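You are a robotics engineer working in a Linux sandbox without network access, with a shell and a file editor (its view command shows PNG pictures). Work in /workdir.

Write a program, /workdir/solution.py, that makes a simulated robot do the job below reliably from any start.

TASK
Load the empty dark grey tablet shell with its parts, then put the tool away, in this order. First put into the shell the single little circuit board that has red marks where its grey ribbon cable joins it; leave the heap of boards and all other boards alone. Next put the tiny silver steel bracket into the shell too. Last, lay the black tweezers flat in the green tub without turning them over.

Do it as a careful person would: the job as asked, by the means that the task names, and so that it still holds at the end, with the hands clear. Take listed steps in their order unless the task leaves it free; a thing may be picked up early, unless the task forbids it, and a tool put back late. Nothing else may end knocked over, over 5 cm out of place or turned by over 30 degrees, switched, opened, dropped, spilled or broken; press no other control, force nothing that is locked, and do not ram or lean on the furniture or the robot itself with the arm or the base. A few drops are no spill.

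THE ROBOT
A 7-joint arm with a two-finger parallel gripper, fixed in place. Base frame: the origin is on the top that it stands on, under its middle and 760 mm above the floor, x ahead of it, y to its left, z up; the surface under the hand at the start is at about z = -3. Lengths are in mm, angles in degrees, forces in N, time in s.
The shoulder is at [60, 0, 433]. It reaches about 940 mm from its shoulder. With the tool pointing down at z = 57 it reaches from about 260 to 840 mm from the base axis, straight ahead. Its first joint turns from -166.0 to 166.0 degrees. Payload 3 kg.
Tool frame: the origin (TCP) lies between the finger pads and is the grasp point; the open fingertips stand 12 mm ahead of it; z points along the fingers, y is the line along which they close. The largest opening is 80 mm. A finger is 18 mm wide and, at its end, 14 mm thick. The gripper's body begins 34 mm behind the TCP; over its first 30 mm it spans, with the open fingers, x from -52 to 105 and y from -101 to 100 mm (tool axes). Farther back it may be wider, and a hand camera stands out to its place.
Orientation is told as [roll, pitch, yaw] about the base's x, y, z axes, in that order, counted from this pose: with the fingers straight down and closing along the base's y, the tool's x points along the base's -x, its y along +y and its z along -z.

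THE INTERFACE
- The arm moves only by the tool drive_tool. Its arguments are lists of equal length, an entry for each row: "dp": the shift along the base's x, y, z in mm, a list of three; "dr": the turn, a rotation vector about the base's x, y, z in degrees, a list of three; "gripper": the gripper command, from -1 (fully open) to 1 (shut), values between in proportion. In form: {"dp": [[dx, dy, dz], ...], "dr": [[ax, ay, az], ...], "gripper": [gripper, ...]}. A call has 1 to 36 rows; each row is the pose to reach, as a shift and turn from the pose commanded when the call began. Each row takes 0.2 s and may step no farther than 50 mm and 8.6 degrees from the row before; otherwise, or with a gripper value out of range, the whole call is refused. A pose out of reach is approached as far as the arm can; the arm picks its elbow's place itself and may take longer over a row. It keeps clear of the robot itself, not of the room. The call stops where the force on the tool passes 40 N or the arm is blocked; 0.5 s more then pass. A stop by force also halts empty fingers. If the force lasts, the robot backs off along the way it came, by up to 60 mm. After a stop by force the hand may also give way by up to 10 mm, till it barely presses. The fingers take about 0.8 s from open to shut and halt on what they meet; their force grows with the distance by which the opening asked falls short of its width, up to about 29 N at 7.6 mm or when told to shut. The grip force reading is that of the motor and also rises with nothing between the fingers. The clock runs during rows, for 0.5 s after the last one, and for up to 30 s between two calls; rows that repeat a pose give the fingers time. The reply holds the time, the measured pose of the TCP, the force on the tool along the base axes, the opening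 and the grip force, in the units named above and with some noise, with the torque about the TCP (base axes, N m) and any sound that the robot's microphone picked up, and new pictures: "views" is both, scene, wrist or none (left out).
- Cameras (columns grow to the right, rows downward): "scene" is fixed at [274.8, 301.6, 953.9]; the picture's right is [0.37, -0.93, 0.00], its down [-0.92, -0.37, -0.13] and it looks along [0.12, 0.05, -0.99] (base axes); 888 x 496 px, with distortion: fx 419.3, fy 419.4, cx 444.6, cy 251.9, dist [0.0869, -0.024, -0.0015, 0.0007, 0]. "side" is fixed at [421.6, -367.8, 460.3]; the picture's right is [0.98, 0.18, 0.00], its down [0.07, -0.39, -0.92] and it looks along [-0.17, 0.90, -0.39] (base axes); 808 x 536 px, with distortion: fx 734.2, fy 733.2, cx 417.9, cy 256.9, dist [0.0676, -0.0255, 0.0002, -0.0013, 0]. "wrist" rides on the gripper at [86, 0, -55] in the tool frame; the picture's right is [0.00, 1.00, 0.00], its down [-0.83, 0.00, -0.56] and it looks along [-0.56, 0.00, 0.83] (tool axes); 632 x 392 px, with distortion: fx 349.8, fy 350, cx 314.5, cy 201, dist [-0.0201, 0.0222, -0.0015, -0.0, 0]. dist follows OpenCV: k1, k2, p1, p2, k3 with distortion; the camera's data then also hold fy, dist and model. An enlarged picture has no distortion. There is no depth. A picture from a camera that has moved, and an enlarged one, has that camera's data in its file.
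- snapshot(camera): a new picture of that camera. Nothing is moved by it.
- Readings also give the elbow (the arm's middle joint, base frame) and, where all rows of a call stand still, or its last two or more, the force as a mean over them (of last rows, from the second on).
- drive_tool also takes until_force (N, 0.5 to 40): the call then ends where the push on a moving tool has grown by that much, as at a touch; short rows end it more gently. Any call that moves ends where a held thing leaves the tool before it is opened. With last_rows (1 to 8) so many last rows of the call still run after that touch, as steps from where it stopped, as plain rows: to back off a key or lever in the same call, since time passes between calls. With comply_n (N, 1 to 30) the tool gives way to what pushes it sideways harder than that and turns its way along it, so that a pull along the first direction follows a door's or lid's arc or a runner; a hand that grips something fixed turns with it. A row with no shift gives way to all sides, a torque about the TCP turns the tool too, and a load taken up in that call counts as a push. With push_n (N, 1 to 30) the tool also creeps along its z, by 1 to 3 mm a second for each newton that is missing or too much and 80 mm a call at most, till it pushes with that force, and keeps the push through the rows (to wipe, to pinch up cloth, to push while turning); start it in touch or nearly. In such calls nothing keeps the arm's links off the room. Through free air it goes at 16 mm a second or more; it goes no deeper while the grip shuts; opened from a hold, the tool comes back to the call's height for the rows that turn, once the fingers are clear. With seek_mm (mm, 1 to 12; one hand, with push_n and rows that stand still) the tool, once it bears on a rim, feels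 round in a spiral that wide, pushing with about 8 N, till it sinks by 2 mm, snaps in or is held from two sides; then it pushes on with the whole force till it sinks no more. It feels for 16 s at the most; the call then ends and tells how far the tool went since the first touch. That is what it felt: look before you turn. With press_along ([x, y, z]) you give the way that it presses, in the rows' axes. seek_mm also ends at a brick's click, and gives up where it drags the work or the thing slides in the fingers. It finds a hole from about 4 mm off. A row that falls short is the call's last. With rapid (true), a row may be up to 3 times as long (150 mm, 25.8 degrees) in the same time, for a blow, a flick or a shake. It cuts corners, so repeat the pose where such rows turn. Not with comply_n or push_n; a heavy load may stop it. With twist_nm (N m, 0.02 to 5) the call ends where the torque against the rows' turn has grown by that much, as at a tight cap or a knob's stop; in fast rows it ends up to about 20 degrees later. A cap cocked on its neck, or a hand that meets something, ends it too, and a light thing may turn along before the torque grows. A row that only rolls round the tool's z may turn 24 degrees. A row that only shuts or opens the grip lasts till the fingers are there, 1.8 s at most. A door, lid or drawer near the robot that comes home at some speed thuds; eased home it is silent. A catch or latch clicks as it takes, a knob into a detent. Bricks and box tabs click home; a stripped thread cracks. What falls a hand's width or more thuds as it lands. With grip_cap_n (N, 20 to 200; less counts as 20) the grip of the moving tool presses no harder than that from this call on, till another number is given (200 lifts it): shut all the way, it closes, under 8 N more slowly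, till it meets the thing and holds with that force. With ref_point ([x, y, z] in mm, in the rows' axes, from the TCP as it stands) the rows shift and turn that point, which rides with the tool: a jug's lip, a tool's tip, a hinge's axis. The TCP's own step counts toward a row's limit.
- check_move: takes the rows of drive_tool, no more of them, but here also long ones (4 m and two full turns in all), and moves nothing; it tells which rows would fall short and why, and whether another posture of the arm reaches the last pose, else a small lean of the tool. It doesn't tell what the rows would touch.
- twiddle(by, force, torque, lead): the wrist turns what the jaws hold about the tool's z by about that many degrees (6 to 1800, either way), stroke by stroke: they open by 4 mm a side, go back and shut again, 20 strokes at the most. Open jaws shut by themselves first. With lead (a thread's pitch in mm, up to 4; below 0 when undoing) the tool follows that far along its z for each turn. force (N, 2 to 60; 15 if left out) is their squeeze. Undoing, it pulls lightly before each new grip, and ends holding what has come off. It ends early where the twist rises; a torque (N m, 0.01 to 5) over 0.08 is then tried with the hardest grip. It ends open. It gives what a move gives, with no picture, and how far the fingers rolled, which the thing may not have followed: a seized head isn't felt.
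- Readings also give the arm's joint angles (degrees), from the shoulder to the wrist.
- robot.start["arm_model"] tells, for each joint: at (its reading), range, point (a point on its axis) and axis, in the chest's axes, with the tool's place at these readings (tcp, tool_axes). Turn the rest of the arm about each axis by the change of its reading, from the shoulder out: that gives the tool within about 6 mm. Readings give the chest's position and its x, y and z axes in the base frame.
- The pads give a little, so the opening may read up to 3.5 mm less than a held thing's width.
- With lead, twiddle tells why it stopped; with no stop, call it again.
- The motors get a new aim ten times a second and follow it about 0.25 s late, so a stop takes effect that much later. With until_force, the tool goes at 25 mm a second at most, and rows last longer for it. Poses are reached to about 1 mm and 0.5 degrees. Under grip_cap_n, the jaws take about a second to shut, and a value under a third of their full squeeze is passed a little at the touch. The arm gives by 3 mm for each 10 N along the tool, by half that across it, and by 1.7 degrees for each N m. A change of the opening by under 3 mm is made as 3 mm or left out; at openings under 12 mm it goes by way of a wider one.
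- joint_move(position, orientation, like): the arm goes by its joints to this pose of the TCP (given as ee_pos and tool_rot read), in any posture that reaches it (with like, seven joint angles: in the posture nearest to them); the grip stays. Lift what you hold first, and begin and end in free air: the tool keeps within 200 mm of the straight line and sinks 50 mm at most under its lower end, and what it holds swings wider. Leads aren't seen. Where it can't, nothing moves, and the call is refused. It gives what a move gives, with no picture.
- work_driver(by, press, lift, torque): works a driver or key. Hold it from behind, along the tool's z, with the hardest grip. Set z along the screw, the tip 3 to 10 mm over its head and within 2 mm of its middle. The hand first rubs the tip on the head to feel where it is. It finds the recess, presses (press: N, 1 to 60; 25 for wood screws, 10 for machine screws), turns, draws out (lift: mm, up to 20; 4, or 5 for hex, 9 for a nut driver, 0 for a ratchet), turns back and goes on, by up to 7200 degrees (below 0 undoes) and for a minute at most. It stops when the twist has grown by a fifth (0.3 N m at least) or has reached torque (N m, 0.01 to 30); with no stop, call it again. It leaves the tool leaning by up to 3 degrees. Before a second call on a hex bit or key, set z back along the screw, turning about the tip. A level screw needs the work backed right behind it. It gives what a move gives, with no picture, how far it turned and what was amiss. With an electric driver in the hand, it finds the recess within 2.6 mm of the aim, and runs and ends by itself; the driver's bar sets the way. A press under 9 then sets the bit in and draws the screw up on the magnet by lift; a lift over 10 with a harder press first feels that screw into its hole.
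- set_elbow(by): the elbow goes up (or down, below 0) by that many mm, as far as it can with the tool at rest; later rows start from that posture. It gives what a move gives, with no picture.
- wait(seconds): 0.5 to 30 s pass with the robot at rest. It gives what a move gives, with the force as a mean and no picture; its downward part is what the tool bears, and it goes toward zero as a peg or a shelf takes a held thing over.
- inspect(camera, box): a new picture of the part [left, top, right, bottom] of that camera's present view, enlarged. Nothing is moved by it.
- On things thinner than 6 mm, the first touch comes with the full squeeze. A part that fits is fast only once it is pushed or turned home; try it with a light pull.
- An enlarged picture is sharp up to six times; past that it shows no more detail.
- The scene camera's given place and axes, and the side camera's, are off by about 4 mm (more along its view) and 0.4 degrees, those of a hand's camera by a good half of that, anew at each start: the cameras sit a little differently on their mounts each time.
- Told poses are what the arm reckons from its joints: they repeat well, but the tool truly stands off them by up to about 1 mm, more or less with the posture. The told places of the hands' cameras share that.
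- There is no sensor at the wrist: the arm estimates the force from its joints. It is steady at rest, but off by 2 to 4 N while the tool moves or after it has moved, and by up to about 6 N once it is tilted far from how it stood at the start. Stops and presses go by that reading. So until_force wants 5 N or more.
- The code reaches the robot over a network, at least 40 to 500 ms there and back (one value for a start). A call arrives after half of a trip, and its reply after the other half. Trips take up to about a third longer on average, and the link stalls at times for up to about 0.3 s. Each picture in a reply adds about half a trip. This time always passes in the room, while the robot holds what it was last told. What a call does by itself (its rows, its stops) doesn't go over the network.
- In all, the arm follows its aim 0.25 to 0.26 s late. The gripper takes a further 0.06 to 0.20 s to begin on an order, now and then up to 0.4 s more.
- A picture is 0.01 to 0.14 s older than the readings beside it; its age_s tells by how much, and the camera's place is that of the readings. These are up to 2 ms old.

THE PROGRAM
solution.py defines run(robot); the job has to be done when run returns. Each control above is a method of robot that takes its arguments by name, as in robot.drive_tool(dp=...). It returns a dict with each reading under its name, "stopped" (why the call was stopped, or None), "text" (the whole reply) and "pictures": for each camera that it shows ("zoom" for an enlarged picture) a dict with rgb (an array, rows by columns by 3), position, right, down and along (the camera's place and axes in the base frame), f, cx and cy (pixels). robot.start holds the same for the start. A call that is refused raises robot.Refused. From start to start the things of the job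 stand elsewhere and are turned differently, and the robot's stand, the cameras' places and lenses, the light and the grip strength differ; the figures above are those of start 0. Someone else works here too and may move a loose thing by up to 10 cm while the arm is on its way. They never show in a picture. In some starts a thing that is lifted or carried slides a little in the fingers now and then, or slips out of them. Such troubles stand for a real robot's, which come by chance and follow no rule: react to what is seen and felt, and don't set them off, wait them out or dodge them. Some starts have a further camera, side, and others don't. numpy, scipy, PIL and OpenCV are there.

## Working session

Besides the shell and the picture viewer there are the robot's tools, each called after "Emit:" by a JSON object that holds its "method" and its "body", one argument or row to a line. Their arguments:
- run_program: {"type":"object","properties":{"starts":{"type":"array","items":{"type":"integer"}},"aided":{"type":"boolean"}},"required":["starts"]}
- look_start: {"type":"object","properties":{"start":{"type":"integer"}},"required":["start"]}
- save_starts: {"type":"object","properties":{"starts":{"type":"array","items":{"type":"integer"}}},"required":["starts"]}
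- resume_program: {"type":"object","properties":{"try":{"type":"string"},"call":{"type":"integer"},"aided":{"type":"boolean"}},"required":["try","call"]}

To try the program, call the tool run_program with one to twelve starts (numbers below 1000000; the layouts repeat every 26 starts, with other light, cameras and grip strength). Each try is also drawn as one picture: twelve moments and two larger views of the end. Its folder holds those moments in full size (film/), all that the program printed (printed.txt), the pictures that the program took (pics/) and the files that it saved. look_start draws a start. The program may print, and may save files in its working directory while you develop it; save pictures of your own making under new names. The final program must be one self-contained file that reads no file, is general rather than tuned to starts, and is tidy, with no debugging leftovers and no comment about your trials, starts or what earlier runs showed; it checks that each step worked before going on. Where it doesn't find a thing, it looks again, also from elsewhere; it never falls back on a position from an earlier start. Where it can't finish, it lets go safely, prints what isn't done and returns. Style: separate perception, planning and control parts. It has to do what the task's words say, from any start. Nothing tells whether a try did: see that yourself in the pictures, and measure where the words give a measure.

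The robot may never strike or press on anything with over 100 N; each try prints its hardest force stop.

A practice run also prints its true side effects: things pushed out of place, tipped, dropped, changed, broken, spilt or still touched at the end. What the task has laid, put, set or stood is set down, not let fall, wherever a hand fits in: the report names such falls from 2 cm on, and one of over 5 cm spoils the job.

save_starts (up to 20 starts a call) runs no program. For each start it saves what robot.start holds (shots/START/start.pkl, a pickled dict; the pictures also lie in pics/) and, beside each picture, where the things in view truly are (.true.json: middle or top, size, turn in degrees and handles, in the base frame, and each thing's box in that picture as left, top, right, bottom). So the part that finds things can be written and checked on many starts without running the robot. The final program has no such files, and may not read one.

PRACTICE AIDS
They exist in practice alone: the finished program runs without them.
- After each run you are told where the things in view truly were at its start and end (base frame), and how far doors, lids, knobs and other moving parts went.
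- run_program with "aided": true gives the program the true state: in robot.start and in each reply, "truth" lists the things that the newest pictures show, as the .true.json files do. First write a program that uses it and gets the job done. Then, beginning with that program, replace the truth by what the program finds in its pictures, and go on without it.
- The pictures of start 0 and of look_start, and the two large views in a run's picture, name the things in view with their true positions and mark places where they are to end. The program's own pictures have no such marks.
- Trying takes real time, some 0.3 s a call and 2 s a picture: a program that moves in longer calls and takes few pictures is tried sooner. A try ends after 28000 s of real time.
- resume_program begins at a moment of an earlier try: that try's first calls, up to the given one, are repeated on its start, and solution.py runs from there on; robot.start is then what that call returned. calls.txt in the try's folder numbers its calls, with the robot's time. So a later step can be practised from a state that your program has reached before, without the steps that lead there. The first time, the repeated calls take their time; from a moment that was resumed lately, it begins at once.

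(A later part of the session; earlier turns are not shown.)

```bash
cd /workdir && cat src/21_find.py src/22_bench.py
```

```text
def ramp(values, zero, one):
    return np.clip((values - zero) / (one - zero), 0, 1)


class Cues:
    """What each cell of a view from above looks like. Colours are told as shares from 0 to 1."""

    def __init__(self, rgb, shown, cell):
        self.shown, self.cell = shown, cell
        red, self.light, blue = np.log(rgb + 8).transpose(2, 0, 1).copy()
        self.over_red, self.over_blue = self.light - red, self.light - blue     # the lead of green

    @cached_property
    def neutral(self):
        return ramp(np.abs(self.over_red), 0.18, 0.09) * ramp(np.abs(self.over_blue + 0.04), 0.24, 0.14)

    @cached_property
    def dark_grey(self):
        return self.neutral * ramp(self.light, 5.2, 5.0) * ramp(self.light, 3.5, 4.0)

    @cached_property
    def cream(self):
        return ramp(self.light, 4.9, 5.15) * ramp(self.over_red, 0.12, 0.06) * (1 - self.yellow)

    @cached_property
    def leaf_green(self):
        """The green of the tub and the sponge, as against the bluish green of the mat and the belt."""
        hue = ramp(self.over_blue - self.over_red / 2, -0.03, 0.04) * ramp(self.over_red, 0.1, 0.2)
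        return hue * ramp(self.over_blue, 0.14, 0.22) * ramp(self.light, 3.6, 4.0)

    @cached_property
    def yellow(self):
        return ramp(self.over_blue, 0.3, 0.5) * ramp(np.abs(self.over_red + 0.1), 0.3, 0.2)

    @cached_property
    def red(self):
        return ramp(self.over_red + np.maximum(self.over_blue, 0), -0.05, -0.35)

    @cached_property
    def edge(self):
        size = 2 * max(1, round(1.5 / self.cell)) + 1
        layers = cv2.GaussianBlur(np.dstack([self.light, 2 * self.over_red, 2 * self.over_blue]), (3, 3), 0.7)
        steps = cv2.morphologyEx(layers, cv2.MORPH_GRADIENT, np.ones((size, size))).max(axis=2)
        return ramp(steps, 0.15, 0.6)

    @cached_property
    def open_ground(self):
        """Green or light: what the tweezers can be seen against."""
        return np.maximum(ramp(self.over_red, 0.06, 0.14) * ramp(self.light, 3.7, 4.0), ramp(self.light, 4.7, 4.9))

    @cached_property
    def steel(self):
        return np.minimum(self.light, 5.3) - np.clip(self.over_red, 0, 0.5) - np.clip(self.over_blue, 0, 0.4)

    @cached_property
    def black(self):
        return -np.minimum(self.light, 5.0) - np.clip(self.over_red, 0, 0.3) * 1.5 - ramp(self.light, 4.7, 5.1) * 0.3


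class Boxes:
    """Means of a cue over a box, for a thing with the given turn at each spot of a square grid."""

    def __init__(self, cues, yaw, spots):
        self.cues, self.cell, self.spots = cues, cues.cell, spots
        self.middle = len(cues.shown) // 2
        self.turn = cv2.getRotationMatrix2D((self.middle, self.middle), yaw, 1)
        self.turned, self.means = {}, {}

    def _sum(self, cue, size):
        if cue not in self.turned:
            layer = getattr(self.cues, cue) * self.cues.shown
            self.turned[cue] = cv2.warpAffine(layer, self.turn, layer.shape)
        return cv2.blur(self.turned[cue], size, anchor=(0, 0))

    def __call__(self, cue, x, y, unseen=np.nan):
        """The box spans x and y in the thing's axes; `unseen` stands in where the picture lacks it."""
        size = tuple(max(1, round(abs(high - low) / self.cell)) for low, high in (x, y))
        key = (cue, size, unseen)
        if key not in self.means:
            share = self._sum("shown", size)
            self.means[key] = np.where(share > 0.5, self._sum(cue, size) / (share + 1e-6), np.float32(unseen))
        left, top = (self.middle - self.spots + round((sum(span) / self.cell - cells + 1) / 2)
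                     for span, cells in zip((x, y), size))
        return self.means[key][top:top + 2 * self.spots + 1, left:left + 2 * self.spots + 1]


def borders(kind, inner, outer, share=0.8):
    """Strips along the four sides of a thing, between two distances from its outline."""
    a, b = SIZE[kind][0] / 2, SIZE[kind][1] / 2
    return ([((s * (a + inner), s * (a + outer)), (-share * b, share * b)) for s in (1, -1)]
            + [((-share * a, share * a), (s * (b + inner), s * (b + outer))) for s in (1, -1)])


def mean(maps):
    maps = list(maps)
    return sum(maps) / len(maps)


def rate_slab(box, kind, colour, beyond):
    """High where a colour fills the thing's outline, ends there in edges and is absent beyond it."""
    fill = mean(box(colour, *strip, unseen=0.5) for strip in borders(kind, -SIZE[kind][1] / 3, 0))
    spills = np.array([box(colour, *strip, unseen=0.4) for strip in borders(kind, *beyond)])
    edges = mean(box("edge", *strip, unseen=0.2) for strip in borders(kind, -2, 1))
    return (fill - 0.6 * spills.mean(axis=0) - 0.4 * spills.max(axis=0)) * (0.4 + 0.6 * edges)


def rate_shell(box):
    return rate_slab(box, SHELL, "dark_grey", (0, 16))


def rate_tub(box):
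    return rate_slab(box, TUB, "leaf_green", (15, 45))


def rate_sponge(box):
    return rate_slab(box, SPONGE, "leaf_green", (0, 14))


def rate_shaker(box):
    fill = np.minimum(box("neutral", (-52, 52), (-18, 18)), box("neutral", (-18, 18), (-52, 52)))
    light = box("light", (-38, 38), (-38, 38))
    spill = mean(box("neutral", *strip, unseen=0.3) * ramp(box("light", *strip, unseen=0) - light, 0.5, 0.2)
                 for strip in borders(SHAKER, 0, 30, share=0.5))
    return (fill - spill) * ramp(light, 4.9, 4.7) * ramp(box("edge", (-32, 32), (-32, 32)), 0, 0.2)


def rate_console(box):
    x, y = STOP_BUTTON
    collar, button = (box(colour, (x - r, x + r), (y - r, y + r)) for colour, r in (("yellow", 25), ("red", 50)))
    display = 1 - box("cream", (32, 88), (18, 46), unseen=0.5)
    top = mean(box("cream", *strip, unseen=0.6) for strip in borders(CONSOLE, -14, 0))
    return np.tanh(4 * collar) * ramp(button, 0.01, 0.05) * display * top


BOARD_PADS = [((-12, -2.5), (15.2, 21.5)), ((5.3, 12), (15.6, 21.5)), ((-13, -6.2), (-4.2, 4.2)),
              ((-0.7, 5.5), (-7.5, 7.5)), ((-11.7, 1.1), (-21.5, -15.2)), ((3.5, 12), (-21.4, -15.8))]
BOARD_GAPS = [((-4.5, 5), (8, 15)), ((-4.5, 5), (-15, -8)), ((-6, -1), (-8, 8)),
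              ((-13, -5), (4.5, 8)), ((-13, -5), (-8, -4.5))]


BACK_PADS = [(x, (side * near, side * far)) for side in (1, -1)
             for x, near, far in (((-11, -3), 13, 19), ((4, 11), 9.5, 16), ((-12, -6), 0, 4.5), ((14, 30), 0, 3))]
BACK_GAPS = [(x, (side * near, side * far)) for side in (1, -1)
             for x, near, far in (((-2, 3), 8, 19), ((-4, 12), 0, 4.5), ((-12, -8), 6, 11))]


def pad_contrast(box, cue, pads, gaps):
    dark = mean(box(cue, *gap) for gap in gaps)
    steps = np.tanh([1.2 * (box(cue, *pad) - dark) for pad in pads])
    return (steps.mean(axis=0) + steps.min(axis=0)) / 2


def lies_alone(box):
    """Tells a single board from one of the heap."""
    return ramp(mean(box("edge", *strip, unseen=0.3) for strip in borders(BOARD, 4, 30, share=1.5)), 0.6, 0.35)


def rate_board(box):
    """Light pads on a dark base, with red marks along the ribbon's side."""
    marks = np.minimum(box("red", (6, 11), (0, 15)), box("red", (5, 10), (-14, 0)))
    marks = marks - box("red", (-13, 2), (-22, 22))
    return np.maximum(pad_contrast(box, "light", BOARD_PADS, BOARD_GAPS) + 0.3, 0) * np.tanh(4 * marks) * lies_alone(box)


def rate_board_back(box):
    """Four corner pads, a comb of pins and the ribbon's root, on a dark base that is not green."""
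    not_green = ramp(box("over_red", (-12, 12), (-20, 20)), 0.2, 0.03)
    return pad_contrast(box, "steel", BACK_PADS, BACK_GAPS) * not_green * lies_alone(box)


def rate_bracket(box):
    """An even, colourless bar that stands out from what lies beside it on all sides."""
    halves = [(-12.5, 0), (0, 12.5)]
    inside = [box("steel", half, (-3.5, 3.5)) for half in halves]
    steps = np.array([bar - box("steel", x, y) for bar, half, end in zip(inside, halves, (-1, 1))
                      for x, y in ((half, (4.5, 8)), (half, (-8, -4.5)), ((13 * end, 17 * end), (-3.5, 3.5)))])
    hidden = np.isnan(steps)
    steps = np.tanh(1.5 * np.where(hidden, np.nansum(steps, axis=0) / 6, steps))
    on_white = mean(box("cream", *strip) for strip in borders(BRACKET, 3, 12)) > 0.9
    steps *= np.where(on_white, -2, 1)
    colourless = box("neutral", (-11, 11), (-2.5, 2.5))
    return (steps.mean(axis=0) + steps.min(axis=0)) / 2 * colourless * (hidden.sum(axis=0) <= 2)


def rate_tweezers(box):
    """A dark line on open ground that does not go on beyond its two ends."""
    def ridge(start):
        line, *flanks = (box("black", (start, start + 20), y) for y in ((-2.5, 2.5), (4.5, 9.5), (-9.5, -4.5)))
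        return np.tanh(4 * (line - np.fmax(*flanks)))

    parts = np.array([ridge(start) for start in range(-60, 60, 20)])
    beyond = np.fmax(np.fmax(ridge(-86), ridge(66)), 0)
    ground = np.fmin(box("open_ground", (-60, 60), (5, 15)), box("open_ground", (-60, 60), (-15, -5)))
    return (0.8 * parts.mean(axis=0) + 0.2 * parts.min(axis=0) - 0.6 * beyond) * ramp(ground, 0.3, 0.8)


class Closeup:
    """A fine view from above in a thing's own axes, against which drawings of the thing are matched."""

    def __init__(self, picture, thing, half_size, cell):
        self.thing, self.cell = thing, cell
        self.plane = thing.z + PATTERNS[thing.kind].height
        own = np.dstack(np.meshgrid(*(np.arange(-half, half + cell / 2, cell) for half in half_size)))
        self.corner = own[0, 0]
        self.cues = Cues(*picture.sample(thing.to_base(own), self.plane), cell)

    def draw(self, shapes, stroke):
        drawing = np.zeros(np.multiply(self.cues.shown.shape, 3), np.uint8)
        for shape in shapes:
            pixels = [np.round((shape - self.corner) / self.cell * 3 + 1).astype(np.int32)]
            cv2.fillPoly(drawing, pixels, 1)
            cv2.polylines(drawing, pixels, True, 1, stroke)
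        return cv2.GaussianBlur(drawing.astype(np.float32), (0, 0), 3)[1::3, 1::3]

    def detail(self, layer):
        """The layer without its slow changes, such as glare."""
        shown = self.cues.shown
        around = ndimage.gaussian_filter(layer * shown, 4) / (ndimage.gaussian_filter(shown, 4) + 1e-6)
        rest = (layer - around) * shown
        return np.tanh(rest / (2 * rest.std() + 1e-6))

    def match(self, seen, drawing, turns, play):
        """The thing, shifted and turned to where its drawing fits best; the score tells how well."""
        fits, cells = [], round(play / self.cell)
        for turn in turns:
            likeness = cv2.matchTemplate(seen, drawing(turn)[cells:-cells, cells:-cells], cv2.TM_CCOEFF_NORMED)
            _, score, _, spot = cv2.minMaxLoc(likeness)
            xy = self.thing.to_base((np.array(spot) - cells) * self.cell)
            fits.append(replace(self.thing, xy=xy, yaw=self.thing.yaw + turn, score=score))
        return max(fits, key=lambda fit: fit.score)


def confirm_board_back(picture, thing):
    """Matches the pads' shapes, which tells the board's true turn."""
    view = Closeup(picture, thing, (16.8, 24.8), 0.8)
    pads = [grid(x, y)[[0, 1, 3, 2]] for x, y in BACK_PADS]

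    def drawing(turn):
        return view.detail(view.draw([pad @ spin(turn).T for pad in pads], 1))

    return view.match(view.detail(view.cues.light), drawing, np.arange(-6, 7, 2), 2.4)


def confirm_bracket(picture, thing):
    """Matches the sharp outline, which tells the bracket from a lamp's reflection or a corner of paper."""
    view = Closeup(picture, thing, (20, 11), 0.35)

    def drawing(turn):
        return view.detail(view.draw([Thing(BRACKET, np.zeros(2), turn).outline()], 1))

    fit = view.match(view.detail(view.cues.steel), drawing, np.arange(-6, 7), 3)
    return replace(fit, score=fit.score * ramp(thing.score, -1.2, 0.6))


def confirm_tweezers(picture, thing):
    """Matches the silhouette of the two legs, which tells the tips from the tail and tweezers from a seam."""
    view = Closeup(picture, thing, (90, 22.5), 0.5)
    cues = view.cues
    x = np.array([-60, -38, -10, 10, 60, 60, 10, -10, -38, -60], float)
    rise = np.interp(x, [-60, -10, 10, 60], [2.3, 4.4, 4.4, 0.6]) * np.repeat([1, -1], 5)
    spread = np.interp(x, [-38, 60], [0.5, 3.0])

    def drawing(turn):
        legs = [np.column_stack([x, side * spread]) @ spin(turn).T for side in (-1, 1)]
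        parallax = rise[:, None] / (picture.place[2] - view.plane)
        return view.draw([leg + (leg - thing.to_own(picture.place[:2])) * parallax for leg in legs], 5)

    dark = np.tanh(2 * (cues.black - ndimage.median_filter(cues.black, (51, 1), mode="nearest"))) * cues.shown
    fit = view.match(dark, drawing, grid([0, 180], np.arange(-2, 2.1, 0.5)).sum(axis=1), 8)
    flanks = np.dstack([cues.light, 2 * cues.over_red, 2 * cues.over_blue])[[29, -30], 60:-60]
    alike = ramp(np.abs(flanks[0] - flanks[1]).max(axis=1), 0.6, 0.25) * ramp(flanks[..., 1].min(axis=0), 0, 0.3)
    green = Closeup(picture, fit, (50, 8), 1).cues.over_red
    shadow = np.median(green[5:-5].min(axis=0) - 0.6 * green[[0, -1]].mean(axis=0))    # keeps the ground's hue
    trust = ramp(thing.score, -0.6, 0.6) * ramp(alike.mean(), -1.2, 0.5) * ramp(shadow, 0.3, -0.03)
    return replace(fit, score=fit.score * trust)


def shows_floor(picture, berth, home):
    """Whether the ground around a berth has the colour of the shell's or the tub's floor."""
    cues = Closeup(picture, berth, np.array(SIZE[berth.kind][:2]) / 2 + 15, 2).cues
    floor = cues.dark_grey if home == SHELL else cues.leaf_green
    return (floor * cues.shown).sum() >= 0.55 * cues.shown.sum()


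@dataclass(frozen=True)
class Pattern:
    """How a kind of thing is found. It is seen in a plane at `height` and judged within `extent` of its
    middle; `levels` are the search's cell sizes and angle steps, from coarse to fine."""
    kind: str
    rate: Callable
    height: float
    extent: float
    period: float
    levels: tuple
    enough: float
    confirm: Callable = lambda picture, thing: thing


PATTERNS = {pattern.kind: pattern for pattern in (
    Pattern(BOARD, rate_board, 2.0, 58, 360, ((1.5, 10), (0.8, 3), (0.4, 1)), 0.6),
    Pattern(BRACKET, rate_bracket, 1.0, 27, 180, ((1.3, 12), (0.7, 4)), 0.55, confirm_bracket),
    Pattern(TWEEZERS, rate_tweezers, 4.5, 86, 180, ((1.7, 3), (0.9, 1)), 0.6, confirm_tweezers),
    Pattern(SHELL, rate_shell, 8.0, 150, 180, ((6, 6), (2.5, 2), (1.2, 0.7)), 0.45),
    Pattern(TUB, rate_tub, 35.0, 140, 180, ((5, 6), (2.5, 2), (1.2, 0.7)), 0.55),
    Pattern(SPONGE, rate_sponge, 32.0, 66, 180, ((3.5, 10), (1.5, 3), (0.8, 1)), 0.35),
    Pattern(SHAKER, rate_shaker, 25.0, 100, 90, ((2.5, 45), (2, 45)), 0.6),
    Pattern(CONSOLE, rate_console, 58.0, 130, 360, ((6, 8), (3, 2.5)), 0.4),
)}
BOARD_BACK = Pattern(BOARD, rate_board_back, 2.0, 58, 360, ((1.3, 10), (0.8, 3)), 0.5, confirm_board_back)
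PLAIN_GROUND_BONUS = 0.15      # for parts on the sponge, in the shell or in the tub, where nothing resembles them


def best_first(things):
    return sorted(things, key=lambda thing: -thing.score)


def best_spots(picture, pattern, guess, radius, yaws, cell, count):
    """For each turn, the best few places for the thing within a radius around the guess; best first."""
    spots = int(np.ceil(radius / cell))
    cells = spots + int(pattern.extent / cell) + 3
    around = np.dstack(np.meshgrid(*[np.arange(-cells, cells + 1)] * 2)) * cell
    cues = Cues(*picture.sample(guess.xy + around, guess.z + pattern.height), cell)
    outside = np.hypot(*(np.indices((2 * spots + 1,) * 2) - spots)) > spots + 0.5
    found = []
    for yaw in yaws:
        scores = np.nan_to_num(pattern.rate(Boxes(cues, float(yaw), spots)), nan=-1).astype(np.float32)
        scores[outside] = -1
        for _ in range(count):
            _, score, _, spot = cv2.minMaxLoc(scores)
            xy = guess.xy + spin(yaw) @ (np.array(spot) - spots) * cell
            found.append(replace(guess, xy=xy, yaw=float(yaw), score=score))
            cv2.circle(scores, spot, int(pattern.extent / 2 / cell), -1, -1)
    return best_first(found)


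def sightings(picture, pattern, middle, radius, z, plausible):
    """The likeliest places of a thing that rests at height z within a radius around a spot; best first."""
    cell, step = pattern.levels[0]
    guess, distinct = Thing(pattern.kind, np.asarray(middle, float), 0.0, z), []
    for thing in best_spots(picture, pattern, guess, radius, np.arange(0, pattern.period, step), cell, 3):
        if (thing.score > 0.05 and plausible(thing)
                and all(thing.shift_from(other) > SIZE[thing.kind][0] / 3 for other in distinct)):
            distinct.append(thing)
    found = distinct[:6]
    for (wider, _), (cell, step) in itertools.pairwise(pattern.levels):
        found = [best_spots(picture, pattern, thing, 3 * wider, thing.yaw + step * np.arange(-3, 4), cell, 1)[0]
                 for thing in found]
    return best_first(pattern.confirm(picture, thing) for thing in found)


STRAY = 130.0                 # how far from its last place a thing is looked for in one picture
IN_REACH = (280.0, 1100.0)    # distances from the robot's base
WORK_RADIUS = 450.0           # around the tub; farther off stand the tall trays
SUPPORTS = {BOARD: (SPONGE, SHELL), BRACKET: (SPONGE, SHELL), TWEEZERS: (TUB,)}


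class Bench:
    """What is known of the bench: the latest sighting of each kind of thing."""

    def __init__(self, overview):
        self.known, self.dropped = {}, set()
        self.middle, self.radius = overview.aim(), 700.0
        for kind in (TUB, SHELL, CONSOLE, SPONGE, SHAKER, TWEEZERS):
            self.spot(overview, kind, self.middle, self.radius)
            if TUB in self.known:
                self.middle, self.radius = self.known[TUB].xy, WORK_RADIUS

    def others(self, kind):
        return [thing for thing in self.known.values() if thing.kind != kind]

    def guess(self, kind):
        """The thing as last seen. Small parts not seen yet are first looked for on the sponge."""
        if kind in (BOARD, BRACKET) and kind not in self.known and SPONGE in self.known:
            return replace(self.known[SPONGE], kind=kind, z=FLOOR[SPONGE])
        return self.known.get(kind, Thing(kind, self.middle, 0.0))

    def support(self, thing):
        """The larger thing on or in which this one lies, or None."""
        margin = 3 if thing.kind in PARTS else 20
        larger = (other for other in self.others(thing.kind) if other.kind not in PARTS)
        return next((other for other in larger if other.covers(thing.xy, margin)), None)

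    def matches(self, picture, pattern, middle, radius):
        """Convincing fits of a pattern within a radius of a spot, on the bench or on a support; best first."""
        def resting_on(support):
            return lambda thing: (self.support(thing) is support and distance(thing.xy, self.middle) < self.radius
                                  and IN_REACH[0] < np.linalg.norm(thing.xy) < IN_REACH[1])

        found = sightings(picture, pattern, middle, radius, 0.0, resting_on(None))
        for support in self.known.values():
            if support.kind in SUPPORTS.get(pattern.kind, ()) and distance(support.xy, middle) < radius:
                extent = np.hypot(*SIZE[support.kind][:2]) / 2
                on_top = sightings(picture, pattern, support.xy, extent, FLOOR[support.kind], resting_on(support))
                for thing in on_top:
                    plain = np.all(np.abs(support.to_own(thing.xy)) < np.add(FLAT[support.kind], 4))
                    found.append(replace(thing, score=thing.score + plain * PLAIN_GROUND_BONUS))
        return best_first(thing for thing in found if thing.score >= pattern.enough)

    def candidates(self, picture, kind, middle, radius):
        """What may be the thing, best first. Only a board that has fallen is taken to lie face down."""
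        if kind == BRACKET and BOARD in self.known:
            for part in board_hulls(self.known[BOARD]):
                picture.hide(part)
        found = self.matches(picture, PATTERNS[kind], middle, radius)
        if not found and kind == BOARD and kind in self.dropped:
            found = self.matches(picture, BOARD_BACK, middle, radius)
        return found

    def spot(self, picture, kind, middle, radius):
        """Notes the best sighting, if there is one, and returns it."""
        found = self.candidates(picture, kind, middle, radius)
        if not found:
            return None
        self.known[kind] = found[0]
        return found[0]

    def update(self, picture, wanted):
        """Looks for a thing around its expected place, and renews what is known of its neighbours."""
        found = None
        for kind in (TUB, SHELL, SPONGE, SHAKER, BOARD, BRACKET, TWEEZERS):
            last = self.guess(kind)
            if kind == wanted.kind:
                found = self.spot(picture, kind, wanted.xy, STRAY)
            elif kind in (BOARD, BRACKET):
                if wanted.kind in (BOARD, BRACKET) and distance(last.xy, wanted.xy) < STRAY:
                    self.spot(picture, kind, last.xy, STRAY / 2)
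            elif kind in self.known and kind != TWEEZERS and distance(last.xy, wanted.xy) < 170 and picture.frames(last):
                self.spot(picture, kind, last.xy, STRAY)
        return found

    def riders(self, support):
        return [thing for thing in self.others(support.kind) if thing.kind in PARTS and support.covers(thing.xy)]

    def shift(self, support, by):
        """Notes that a thing was slid along, with whatever lies on it."""
        for thing in [support, *self.riders(support)]:
            self.known[thing.kind] = replace(thing, xy=thing.xy + by)

    def lose(self, kind, xy):
        """Notes that a part fell out of the fingers above this spot."""
        self.known[kind] = replace(self.known[kind], xy=xy, z=0.0)
        self.dropped.add(kind)
```

```bash
cd /workdir && cat src/30_plan.py
```

```text
# ======================================================================================
# Planning
# ======================================================================================

SHOULDER = np.array([60.0, 0.0, 433.0])
WRIST_BEHIND, WRIST_ASIDE = 207.0, 88.0       # the wrist's centre as seen from the TCP
EASY_STRETCH, FULL_STRETCH = 700.0, 717.0     # from the shoulder to the wrist's centre
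NEAREST, EASY_RADIUS = 290.0, 740.0           # of the TCP from the first joint's axis
WRIST_MIDDLE, WRIST_SWING = 45.0, 150.0       # the hand's yaw, counted from straight outwards
TIP, FINGER_HALF, FINGER_THICKNESS = 12.0, 9.0, 14.0
EMPTY = 0.5                                   # an opening below this holds nothing
RELEASE_GAP = 5.0
CARRY_HEIGHT, LITTER_HEIGHT = 40.0, 12.0      # of a carried thing's underside; of unnoticed things
MOST_FALL = {BOARD: 14.0, BRACKET: 8.0, TWEEZERS: 5.0, SPONGE: 2.0, TUB: 2.0}
MOST_ROLL = {BOARD: 20.0, BRACKET: 20.0, TWEEZERS: 4.0, SPONGE: 0.0, TUB: 0.0}
MOST_HAUL = {TWEEZERS: 120.0, SPONGE: 40.0, TUB: 40.0}
HAUL_GRIP_HEIGHT = 20.0                       # of the fingertips, on the sponge's or the tub's side
AWKWARD = 12.0                                # the cost from which on a grasp is a poor one


@dataclass(frozen=True)
class Hold:
    """A way to pinch a thing, in its own axes. The tips have to come within `bite` of its foot."""
    spot: tuple
    yaw: float
    width: float
    gap: float
    bite: float
    cost: float

    @property
    def opening(self):
        return self.width + 2 * self.gap

    def fits(self, width):
        """Whether fingers that stopped at this opening have the thing as planned."""
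        return max(EMPTY, self.width - 4) < width < self.width + 5


@dataclass(frozen=True, eq=False)
class Grasp:
    """The hand's pose with the thing between its fingers, where it is taken or set down."""
    thing: Thing
    hold: Hold
    pose: Pose
    cost: float

    def following(self, thing):
        """The same grasp for a slightly different sighting of the thing."""
        turn = wrap(thing.yaw - self.thing.yaw, 180)
        xy = thing.xy + spin(turn) @ (self.pose.at[:2] - self.thing.xy)
        pose = replace(self.pose, at=np.append(xy, self.pose.at[2]), yaw=self.pose.yaw + turn)
        return replace(self, thing=replace(self.thing, xy=thing.xy, yaw=self.thing.yaw + turn), pose=pose)


def azimuth(at):
    return np.degrees(np.arctan2(at[..., 1] - SHOULDER[1], at[..., 0] - SHOULDER[0]))


def wrist_turn(at, yaw):
    """The hand's yaw relative to the arm, counted from the middle of the last joint's range."""
    return wrap(yaw - azimuth(at) - WRIST_MIDDLE)


def stretch(at, up):
    """Distance from the shoulder to the wrist's centre for a hand whose own z points along `up`."""
    arm = at + WRIST_BEHIND * up - SHOULDER
    along = np.sum(arm * up, axis=-1)
    return np.hypot(along, np.sqrt(np.sum(arm * arm, axis=-1) - along ** 2) - WRIST_ASIDE)


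def reach_cost(at, yaw, up):
    """For many poses at once: zero for a comfortable one, infinite for one the arm can't take."""
    length, swing = stretch(at, up), np.abs(wrist_turn(at, yaw))
    too_near = np.linalg.norm(at[:, :2] - SHOULDER[:2], axis=1) < NEAREST
    cost = 0.025 * np.maximum(0, length - EASY_STRETCH) ** 2 + 0.02 * np.maximum(0, swing - 100)
    return np.where((length > FULL_STRETCH) | (swing > WRIST_SWING) | too_near, np.inf, cost)


def blocks(thing):
    """The thing as upright blocks: x, y, yaw, half length, half width, corner radius, top."""
    length, width, height = SIZE[thing.kind]
    a, b = length / 2, width / 2
    if thing.kind in (SHELL, TUB):
        end, side = (20, 5) if thing.kind == SHELL else (2, 2)
        parts = [(s * (a - end), 0, end, b, 0, height) for s in (-1, 1)]
        parts += [(0, s * (b - side), a, side, 0, height) for s in (-1, 1)]
    else:
        parts = [(0, 0, a, b, {SHAKER: a, SPONGE: 7}.get(thing.kind, 0), height)]
    if thing.kind == BOARD:
        parts.append((a + RIBBON_LENGTH / 2, 0, RIBBON_LENGTH / 2, RIBBON_WIDTH / 2, 0, height))
    if thing.kind == CONSOLE:
        parts.append((*STOP_BUTTON, 32, 32, 32, 105))
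    return [(*thing.to_base(p[:2]), thing.yaw, *p[2:5], thing.z + p[5]) for p in parts]


def obstacles(things, above):
    """The blocks of these things, and of the robot's plinth, that rise above a height."""
    found = [b for thing in things for b in blocks(thing) if b[-1] > above + 1]
    return np.array(found + [(0, 0, 0, 170, 170, 0, 105)], float)


def beside(points, solid):
    """Level distance from each point to each block; below zero over or in it."""
    dx, dy = points[..., 0, None] - solid[:, 0], points[..., 1, None] - solid[:, 1]
    c, s = np.cos(np.radians(solid[:, 2])), np.sin(np.radians(solid[:, 2]))
    radius = solid[:, 5]
    u = np.abs(c * dx + s * dy) - solid[:, 3] + radius
    v = np.abs(c * dy - s * dx) - solid[:, 4] + radius
    return np.hypot(np.maximum(u, 0), np.maximum(v, 0)) + np.minimum(np.maximum(u, v), 0) - radius


def clearance(points, solid):
    """Least distance between a set of points and the blocks; below zero where they overlap."""
    return np.maximum(beside(points, solid), points[..., 2, None] - solid[:, 6]).min(axis=(-2, -1))


def finger_points(width, opening):
    """Points, in hand axes, on the space that the fingers sweep between two openings."""
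    across = np.linspace(width / 2, opening / 2 + FINGER_THICKNESS, 8)
    one = np.vstack([grid(np.linspace(-FINGER_HALF, FINGER_HALF, 5), across, [-TIP]),
                     grid([-FINGER_HALF, FINGER_HALF], across[-1:], [0, 9]),
                     grid([-10, 0, 10], [across[-1] + 6], [15]),
                     grid([-11, 0, 11], [across[-1] + 12], [22])])
    return np.vstack([one, one * [1, -1, 1]])


BODY_POINTS = np.vstack([
    grid([-21, 0, 21], np.linspace(-101, 101, 35), [34]),
    grid([-32, 32], np.linspace(-101, 101, 15), [85]),
    grid([54], [-20, 0, 20], [58]),
    grid([-84, -97], [-15, 0, 15], [44]),
    grid([-72, -113], [-15, 0, 15], [60]),
])


def hand_cost(pose, fingers, solid):
    """Grows as the hand nears an obstacle; infinite where it would touch one."""
    turn = pose.turn
    tips = clearance(turn.apply(fingers) + pose.at, solid)
    body = turn.apply(BODY_POINTS) + pose.at
    room = min(clearance(body, solid), body[:, 2].min())
    if tips < 0.5 or room < 4:
        return np.inf
    return 8.0 / tips ** 1.5 + 60.0 / room ** 1.5


def holds(thing):
    """The ways to pinch a thing, each with a cost that tells how far it is from the ideal."""
    bite = 3.3 if thing.z == FLOOR[SPONGE] else 0.5
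    if thing.kind == BOARD:
        ways = [Hold((x, 0), 0, 44, gap, bite, (x - 2) ** 2 / 40 + extra)
                for x in (2, 5, 8, 11, -2, -5, -8, -11) for gap, extra in ((6, 0), (4, 0.5), (2.5, 2))]
        ways += [Hold((0, y), 90 + skew, 26, gap + abs(skew) / 6, bite,
                      3 + 0.4 * abs(abs(y) - 15) + extra + abs(skew) / 1.5)
                 for y in (-17, -15.5, -13, 13, 15.5, 17) for gap, extra in ((5, 0), (2.5, 2))
                 for skew in (0, -6, 6, -12, 12)]
    elif thing.kind == BRACKET:
        ways = [Hold((0, y), 90, 26, gap, bite, y * y / 10 + extra)
                for y in (0, -2, 2, -4, 4) for gap, extra in ((5, 0), (2.5, 2))]
        # Across its width only at need, since the angled section may roll over between the pads.
        ways += [Hold((x, 0), 0, 7, 4, bite, 25 + abs(x) / 4) for x in (0, -7, 7, -14, 14)]
    elif thing.kind == SPONGE:
        ways = [Hold((x, 0), 0, 67, 6, 7, abs(x) / 20) for x in range(-36, 37, 6)]
    elif thing.kind == TUB:
        ways = [Hold((x, y), 0, 2, 7, 0.5, abs(x) / 40) for x in range(-72, 73, 12) for y in (-49, 49)]
        ways += [Hold((x, y), 90, 2, 7, 0.5, abs(y) / 40) for x in (-94, 94) for y in range(-26, 27, 13)]
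    else:
        ways = [Hold((x, 0), skew, 4, gap + abs(skew) / 5, 5.0, (x + 5) ** 2 / 400 + extra + abs(skew) / 4)
                for x in (-5, -15, 5, -25, 15, -35, 25, -45, 34, -52)
                for gap, extra in ((8, 0), (4.5, 1.5)) for skew in range(-48, 49, 12)]
    return [replace(way, yaw=way.yaw + flip) for way in ways for flip in (0, 180)]


def hand_turns(yaw, pitch, roll):
    """Rotation matrices of the hand for arrays of angles."""
    angles = np.column_stack(np.broadcast_arrays(roll, pitch, yaw))
    return Rotation.from_euler("xyz", angles, degrees=True).as_matrix()


def pinch_point(pitch):
    """Where on the pads, in hand axes, a thing is taken: towards their lower edge if they lean."""
    return np.column_stack(np.broadcast_arrays(np.clip(pitch / 3.2, -8, 8), 0.0, -TIP))


def grasp_options(thing, others, misses):
    """Yields workable grasps of the thing, each with a floor under its own and all later costs.

    Grasps like those that missed cost more. A thing that lies on a rim may also be taken at that height."""
    solid, levels = obstacles(others, thing.z), [thing.z]
    if clearance(thing.underside(), solid) < -3:
        levels.append(max(thing.z, SIZE[SHELL][2] + 2))
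    pitch, roll = grid(np.arange(-40, 41, 4), np.arange(-12, 13, 4)).T
    options = []
    for hold, level in itertools.product(holds(thing), levels):
        spot, yaw = thing.to_base(hold.spot), thing.yaw + hold.yaw
        turns = hand_turns(yaw, pitch, roll)
        at = np.append(spot, 0) - np.einsum("nij,nj->ni", turns, pinch_point(pitch))
        at[:, 2] = level - (turns[:, 2] @ finger_points(hold.width, hold.opening).T).min(axis=1)
        cost = hold.cost + 0.12 * np.abs(pitch) + 0.5 * np.abs(roll) + reach_cost(at, yaw, turns[:, :, 2])
        cost += 15 * sum(distance(miss.at[:2], spot) < 12 and abs(wrap(miss.yaw - yaw, 180)) < 25 for miss in misses)
        even = (hold.width + hold.gap + FINGER_THICKNESS) * np.abs(turns[:, 2, 1]) <= hold.bite
        options += [Grasp(thing, hold, Pose(at[i], yaw, pitch[i], roll[i]), cost[i])
                    for i in np.flatnonzero(even & np.isfinite(cost))]
    for grasp in sorted(options, key=lambda option: option.cost):
        crowding = hand_cost(grasp.pose, finger_points(grasp.hold.width, grasp.hold.opening), solid)
        if np.isfinite(crowding):
            yield grasp.cost, replace(grasp, cost=grasp.cost + crowding)


def ribbon_end(board):
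    return board.to_base([SIZE[BOARD][0] / 2 + RIBBON_LENGTH, 0])


def lies_in(thing, home):
    """Whether the thing is wholly within its home and off the rim."""
    return home.covers(thing.outline(), -3) and (thing.kind != BOARD or home.covers(ribbon_end(thing)))


def berths(kind, home, others):
    """Places on the floor of `home` with room for a thing of this kind: (cost, thing), best first."""
    spots = grid(np.arange(-56, 57, 7), np.arange(-49, 50, 7), np.arange(0, 360, 10))
    turns = spin(spots[:, 2]).transpose(2, 1, 0)

    def laid(points):
        return np.atleast_2d(points) @ turns + spots[:, None, :2]

    sample = Thing(kind, np.zeros(2), 0.0)
    margins = (FLAT[home.kind] - np.abs(laid(sample.outline()))).min(axis=(1, 2))
    if kind == BOARD:
        margins = np.minimum(margins, (SHELL_INSIDE - np.abs(laid(ribbon_end(sample)))).min(axis=(1, 2)))
    undersides = laid(grid(np.linspace(-0.5, 0.5, 9), [-0.5, 0, 0.5]) * SIZE[kind][:2])
    undersides = np.insert(home.to_base(undersides), 2, FLOOR[home.kind], axis=2)
    margins = np.minimum(margins, clearance(undersides, obstacles(others, FLOOR[home.kind])) - 6)
    costs = np.hypot(spots[:, 0], spots[:, 1]) / 40 + 20 / (np.abs(margins) + 4)
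    order = [i for i in np.argsort(costs) if margins[i] >= 0]
    return [(costs[i], Thing(kind, home.to_base(spots[i, :2]), home.yaw + spots[i, 2], FLOOR[home.kind]))
            for i in order[:150] + order[150::1 + len(order) // 700]]


def in_hand(grasp, points):
    """Points given in the held thing's axes, in those of the hand. The pads square up what they pinch."""
    turn = hand_turns(90 * round(grasp.hold.yaw / 90), grasp.pose.pitch, 0)[0]
    return (points - np.append(grasp.hold.spot, 0)) @ turn + pinch_point(grasp.pose.pitch)


def hanging(grasp):
    """The underside of a lifted thing in hand axes. A ribbon droops, and so do tweezers held off centre."""
    kind, spot = grasp.thing.kind, grasp.hold.spot[0]
    points = grid(np.linspace(-0.5, 0.5, 9), [-0.5, 0.5], [0]) * SIZE[kind]
    if kind == BOARD:
        x = np.arange(20, 141, 12)
        points = np.vstack([points, np.column_stack([x, 0 * x, np.interp(x, [13, 75, 135], [0, -26, -60])])])
    if kind == TWEEZERS:
        slope = np.interp(spot, [-60, -25, -5, 25], [-0.2, 0, 0, 0.45])
        points[:, 2] = np.minimum(0, slope * (points[:, 0] - spot))
    return in_hand(grasp, points)


def plan_release(grasp, places, others):
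    """The best way to set the held thing down at one of the places, or None."""
    if not places:
        return None
    kind, hold, floor = grasp.thing.kind, grasp.hold, places[0][1].z
    held = in_hand(grasp, grid([-0.5, 0.5], [-0.5, 0.5], [0]) * SIZE[kind])
    fingers = finger_points(hold.width, hold.width + 2 * RELEASE_GAP)

    tilt, roll = grid(np.arange(-20, 21, 4), np.arange(-20, 21, 4)).T
    leans = hand_turns(0, grasp.pose.pitch + tilt, roll)
    middle = leans @ held.mean(axis=0)
    lowest = (leans[:, 2] @ np.vstack([held, fingers]).T).min(axis=1)
    fall = middle[:, 2] - lowest
    allowed = np.flatnonzero((fall <= MOST_FALL[kind]) & (np.abs(roll) <= MOST_ROLL[kind]))

    place, lean = grid(range(len(places)), allowed).astype(int).T
    yaw = np.array([thing.yaw for _, thing in places])[place] + 90 * round(hold.yaw / 90)
    xy = np.array([thing.xy for _, thing in places])[place]
    at = np.column_stack([xy - np.einsum("ijn,nj->ni", spin(yaw), middle[lean, :2]), floor - lowest[lean]])
    up = np.column_stack([np.einsum("ijn,nj->ni", spin(yaw), leans[lean, :2, 2]), leans[lean, 2, 2]])
    twist = np.abs(wrist_turn(at, yaw) - wrist_turn(grasp.pose.at, grasp.pose.yaw))
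    costs = (np.array([cost for cost, _ in places])[place] + reach_cost(at, yaw, up) + twist / 200
             + (0.6 * fall + 0.1 * np.hypot(tilt, roll))[lean])

    solid = obstacles(others, floor)
    best, limit = None, np.inf
    for i in np.argsort(costs)[:400]:
        if costs[i] >= limit:
            break
        pose = Pose(at[i], yaw[i], grasp.pose.pitch + tilt[lean[i]], roll[lean[i]])
        cost = costs[i] + hand_cost(pose, fingers, solid)
        if cost < limit:
            best, limit = Grasp(places[place[i]][1], hold, pose, cost), cost
    return best


def plan_transfer(thing, places, others, misses=()):
    """The grasp that is best for taking the thing and setting it down at one of the places, or None."""
    best, limit, releases = None, np.inf, {}
    for least, grasp in grasp_options(thing, others, misses) if places else ():
        if least + places[0][0] >= limit or len(releases) > 80:
            break
        key = (round(grasp.hold.yaw / 90), grasp.pose.pitch, *np.round(np.array(grasp.hold.spot) / 10))
        if key not in releases:
            releases[key] = plan_release(grasp, places, others)
        if releases[key] and grasp.cost + releases[key].cost < limit:
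            best, limit = grasp, grasp.cost + releases[key].cost
    return best


def plan_haul(thing, riders, others):
    """Grasp and release that slide a thing, with what rides on it, nearer and into the open; or None."""
    if thing.kind not in PARTS and distance(thing.xy, SHOULDER[:2]) < EASY_RADIUS:
        return None
    around = [other for other in others if other not in riders]
    solid = obstacles(around, thing.z)
    tightest = min(6.0, clearance(thing.underside(), solid) - 0.5)
    grip_height, places = thing.z if thing.kind in PARTS else HAUL_GRIP_HEIGHT, []
    for bearing in azimuth(thing.xy) + np.arange(105, 256, 15):
        for length in np.arange(8, MOST_HAUL[thing.kind] + 1, 8):
            there = replace(thing, xy=thing.xy + length * spin(bearing)[:, 0])
            room = clearance(there.underside(), solid)
            if room < tightest:
                break
            cost = max(0.0, distance(there.xy, SHOULDER[:2]) - EASY_RADIUS) / 3 + 60 / (abs(room) + 10)
            places.append((cost + length / 100, replace(there, z=grip_height)))
    places.sort(key=lambda place: place[0])
    for _, grasp in itertools.islice(grasp_options(replace(thing, z=grip_height), others, ()), 20):
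        release = plan_release(grasp, places, around)
        if release:
            return grasp, release
    return None


def plan_sweep(first, middle):
    """Spots from which views cover the bench around its middle, those near `first` first."""
    spots = [first + step for step in grid(range(-3, 4), range(-3, 4)) * 230]
    near = [xy for xy in spots if distance(xy, middle) < 430 and 330 < np.linalg.norm(xy) < 980]
    return sorted(near, key=lambda xy: distance(xy, first))


def plan_view(thing, height, quarter_turns):
    """A reachable pose at this height whose camera shows the thing over one of its corners."""
    spot = np.append(thing.xy, thing.z)
    back = 0.55 * (height - thing.z + 55) - 86
    outward = azimuth(spot)
    swing = wrap(thing.yaw + 45 - outward, 90) + 90 * quarter_turns - WRIST_MIDDLE
    yaw = outward + WRIST_MIDDLE + np.clip(swing, 10 - WRIST_SWING, WRIST_SWING - 10)
    at = np.array([*(spot[:2] - back * spin(yaw)[:, 0]), height])
    radial = np.array([*spin(azimuth(at))[:, 0], 0.0])
    at += radial * max(0.0, NEAREST + 10 - np.linalg.norm(at[:2] - SHOULDER[:2]))
    upright = Rotation.from_euler("z", yaw, degrees=True)
    for step in itertools.count():
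        lean = Rotation.from_rotvec(np.cross(radial, [0, 0, 1]) * min(2 * step, 24), degrees=True)
        place = spot + lean.apply(at - spot) - radial * 10 * max(0, step - 12)
        if stretch(place, lean.apply([0, 0, 1])) <= EASY_STRETCH:
            roll, pitch, yaw = (lean * upright).as_euler("xyz", degrees=True)
            return Pose(place, yaw, pitch, roll)


def plan_path(start, goal, step, turn_step=7.0):
    """Poses from start to goal that swing round the base and keep the wrist within its range."""
    def polar(pose):
        swing = wrist_turn(pose.at, pose.yaw)
        lean = spin(swing) @ (pose.roll, pose.pitch)
        return np.array([distance(pose.at[:2], SHOULDER[:2]), azimuth(pose.at), pose.at[2], swing, *lean])

    first, change = polar(start), polar(goal) - polar(start)
    arc = np.radians(change[1]) * (first[0] + max(change[0], 0))
    length = np.linalg.norm([change[0], arc, change[2]])
    angle = abs(change[1] + change[3]) + np.hypot(change[4], change[5])
    count = int(max(length / step, angle / turn_step)) + 1
    shares = np.ones(count) if count < 3 or step < 5 else np.r_[0.33, 0.67, np.ones(count - 2), 0.67, 0.33]
    path = []
    for share in np.cumsum(shares) / shares.sum():
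        radius, bearing, z, swing, *lean = first + share * change
        roll, pitch = spin(-swing) @ lean
        xy = SHOULDER[:2] + radius * spin(bearing)[:, 0]
        path.append(Pose(np.array([*xy, z]), bearing + WRIST_MIDDLE + swing, pitch, roll))
    return path


def skim(path, load, hand, solid):
    """The path, leant and raised just enough to be in reach and clear."""
    points = np.vstack([load, hand])

    def heights(pose, leans):
        turns = hand_turns(pose.yaw, *leans.T)
        placed = points @ turns.transpose(0, 2, 1) + np.append(pose.at[:2], 0)
        tops = np.where(beside(placed, solid) < 9, solid[:, 6], LITTER_HEIGHT).max(axis=2)
        z = np.maximum((tops + 5 - placed[..., 2]).max(axis=1), CARRY_HEIGHT + TIP)
        return z, stretch(np.column_stack([np.tile(pose.at[:2], (len(z), 1)), z]), turns[:, :, 2])

    changes, chosen = grid(np.arange(-30, 31, 5), np.arange(-30, 31, 5)), []
    for pose in path:
        leans = changes + (pose.pitch, pose.roll)
        z, length = heights(pose, leans)
        cost = z + (changes ** 2).sum(axis=1) / 60 + 30 * np.maximum(length - FULL_STRETCH + 3, 0)
        chosen.append(leans[cost.argmin()])
    leans = ndimage.uniform_filter1d(np.array(chosen), 3, axis=0, mode="nearest")
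    z = ndimage.maximum_filter1d([heights(pose, lean[None])[0][0] for pose, lean in zip(path, leans)], 3)
    z = np.minimum(np.maximum.accumulate(z), np.maximum.accumulate(z[::-1])[::-1])
    return [Pose(np.append(pose.at[:2], height), pose.yaw, *lean) for pose, height, lean in zip(path, z, leans)]


def plan_carry(start, grasp, release, others):
    """Poses that take the held thing to above its place, kept low so that it can never fall far."""
    start, goal = start.at_height(0), release.pose.at_height(0)
    hand = np.vstack([finger_points(grasp.hold.width, grasp.hold.width)[::3], BODY_POINTS[::3]])
    ways = []
    for via in (start, replace(goal, at=start.at), replace(start, at=goal.at)):
        if abs(wrist_turn(via.at, via.yaw)) <= WRIST_SWING + 5:
            path = plan_path(start, via, 15) + plan_path(via, goal, 15)
            ways.append(skim(path, hanging(grasp), hand, obstacles(others, 0)))

    def risk(way):
        excess = np.array([pose.at[2] for pose in way]) - CARRY_HEIGHT - TIP
        arriving = np.array([distance(pose.at[:2], goal.at[:2]) < 140 for pose in way])
        return np.sum(3 + excess * (1 + 4 * arriving))

    return min(ways, key=risk)
```

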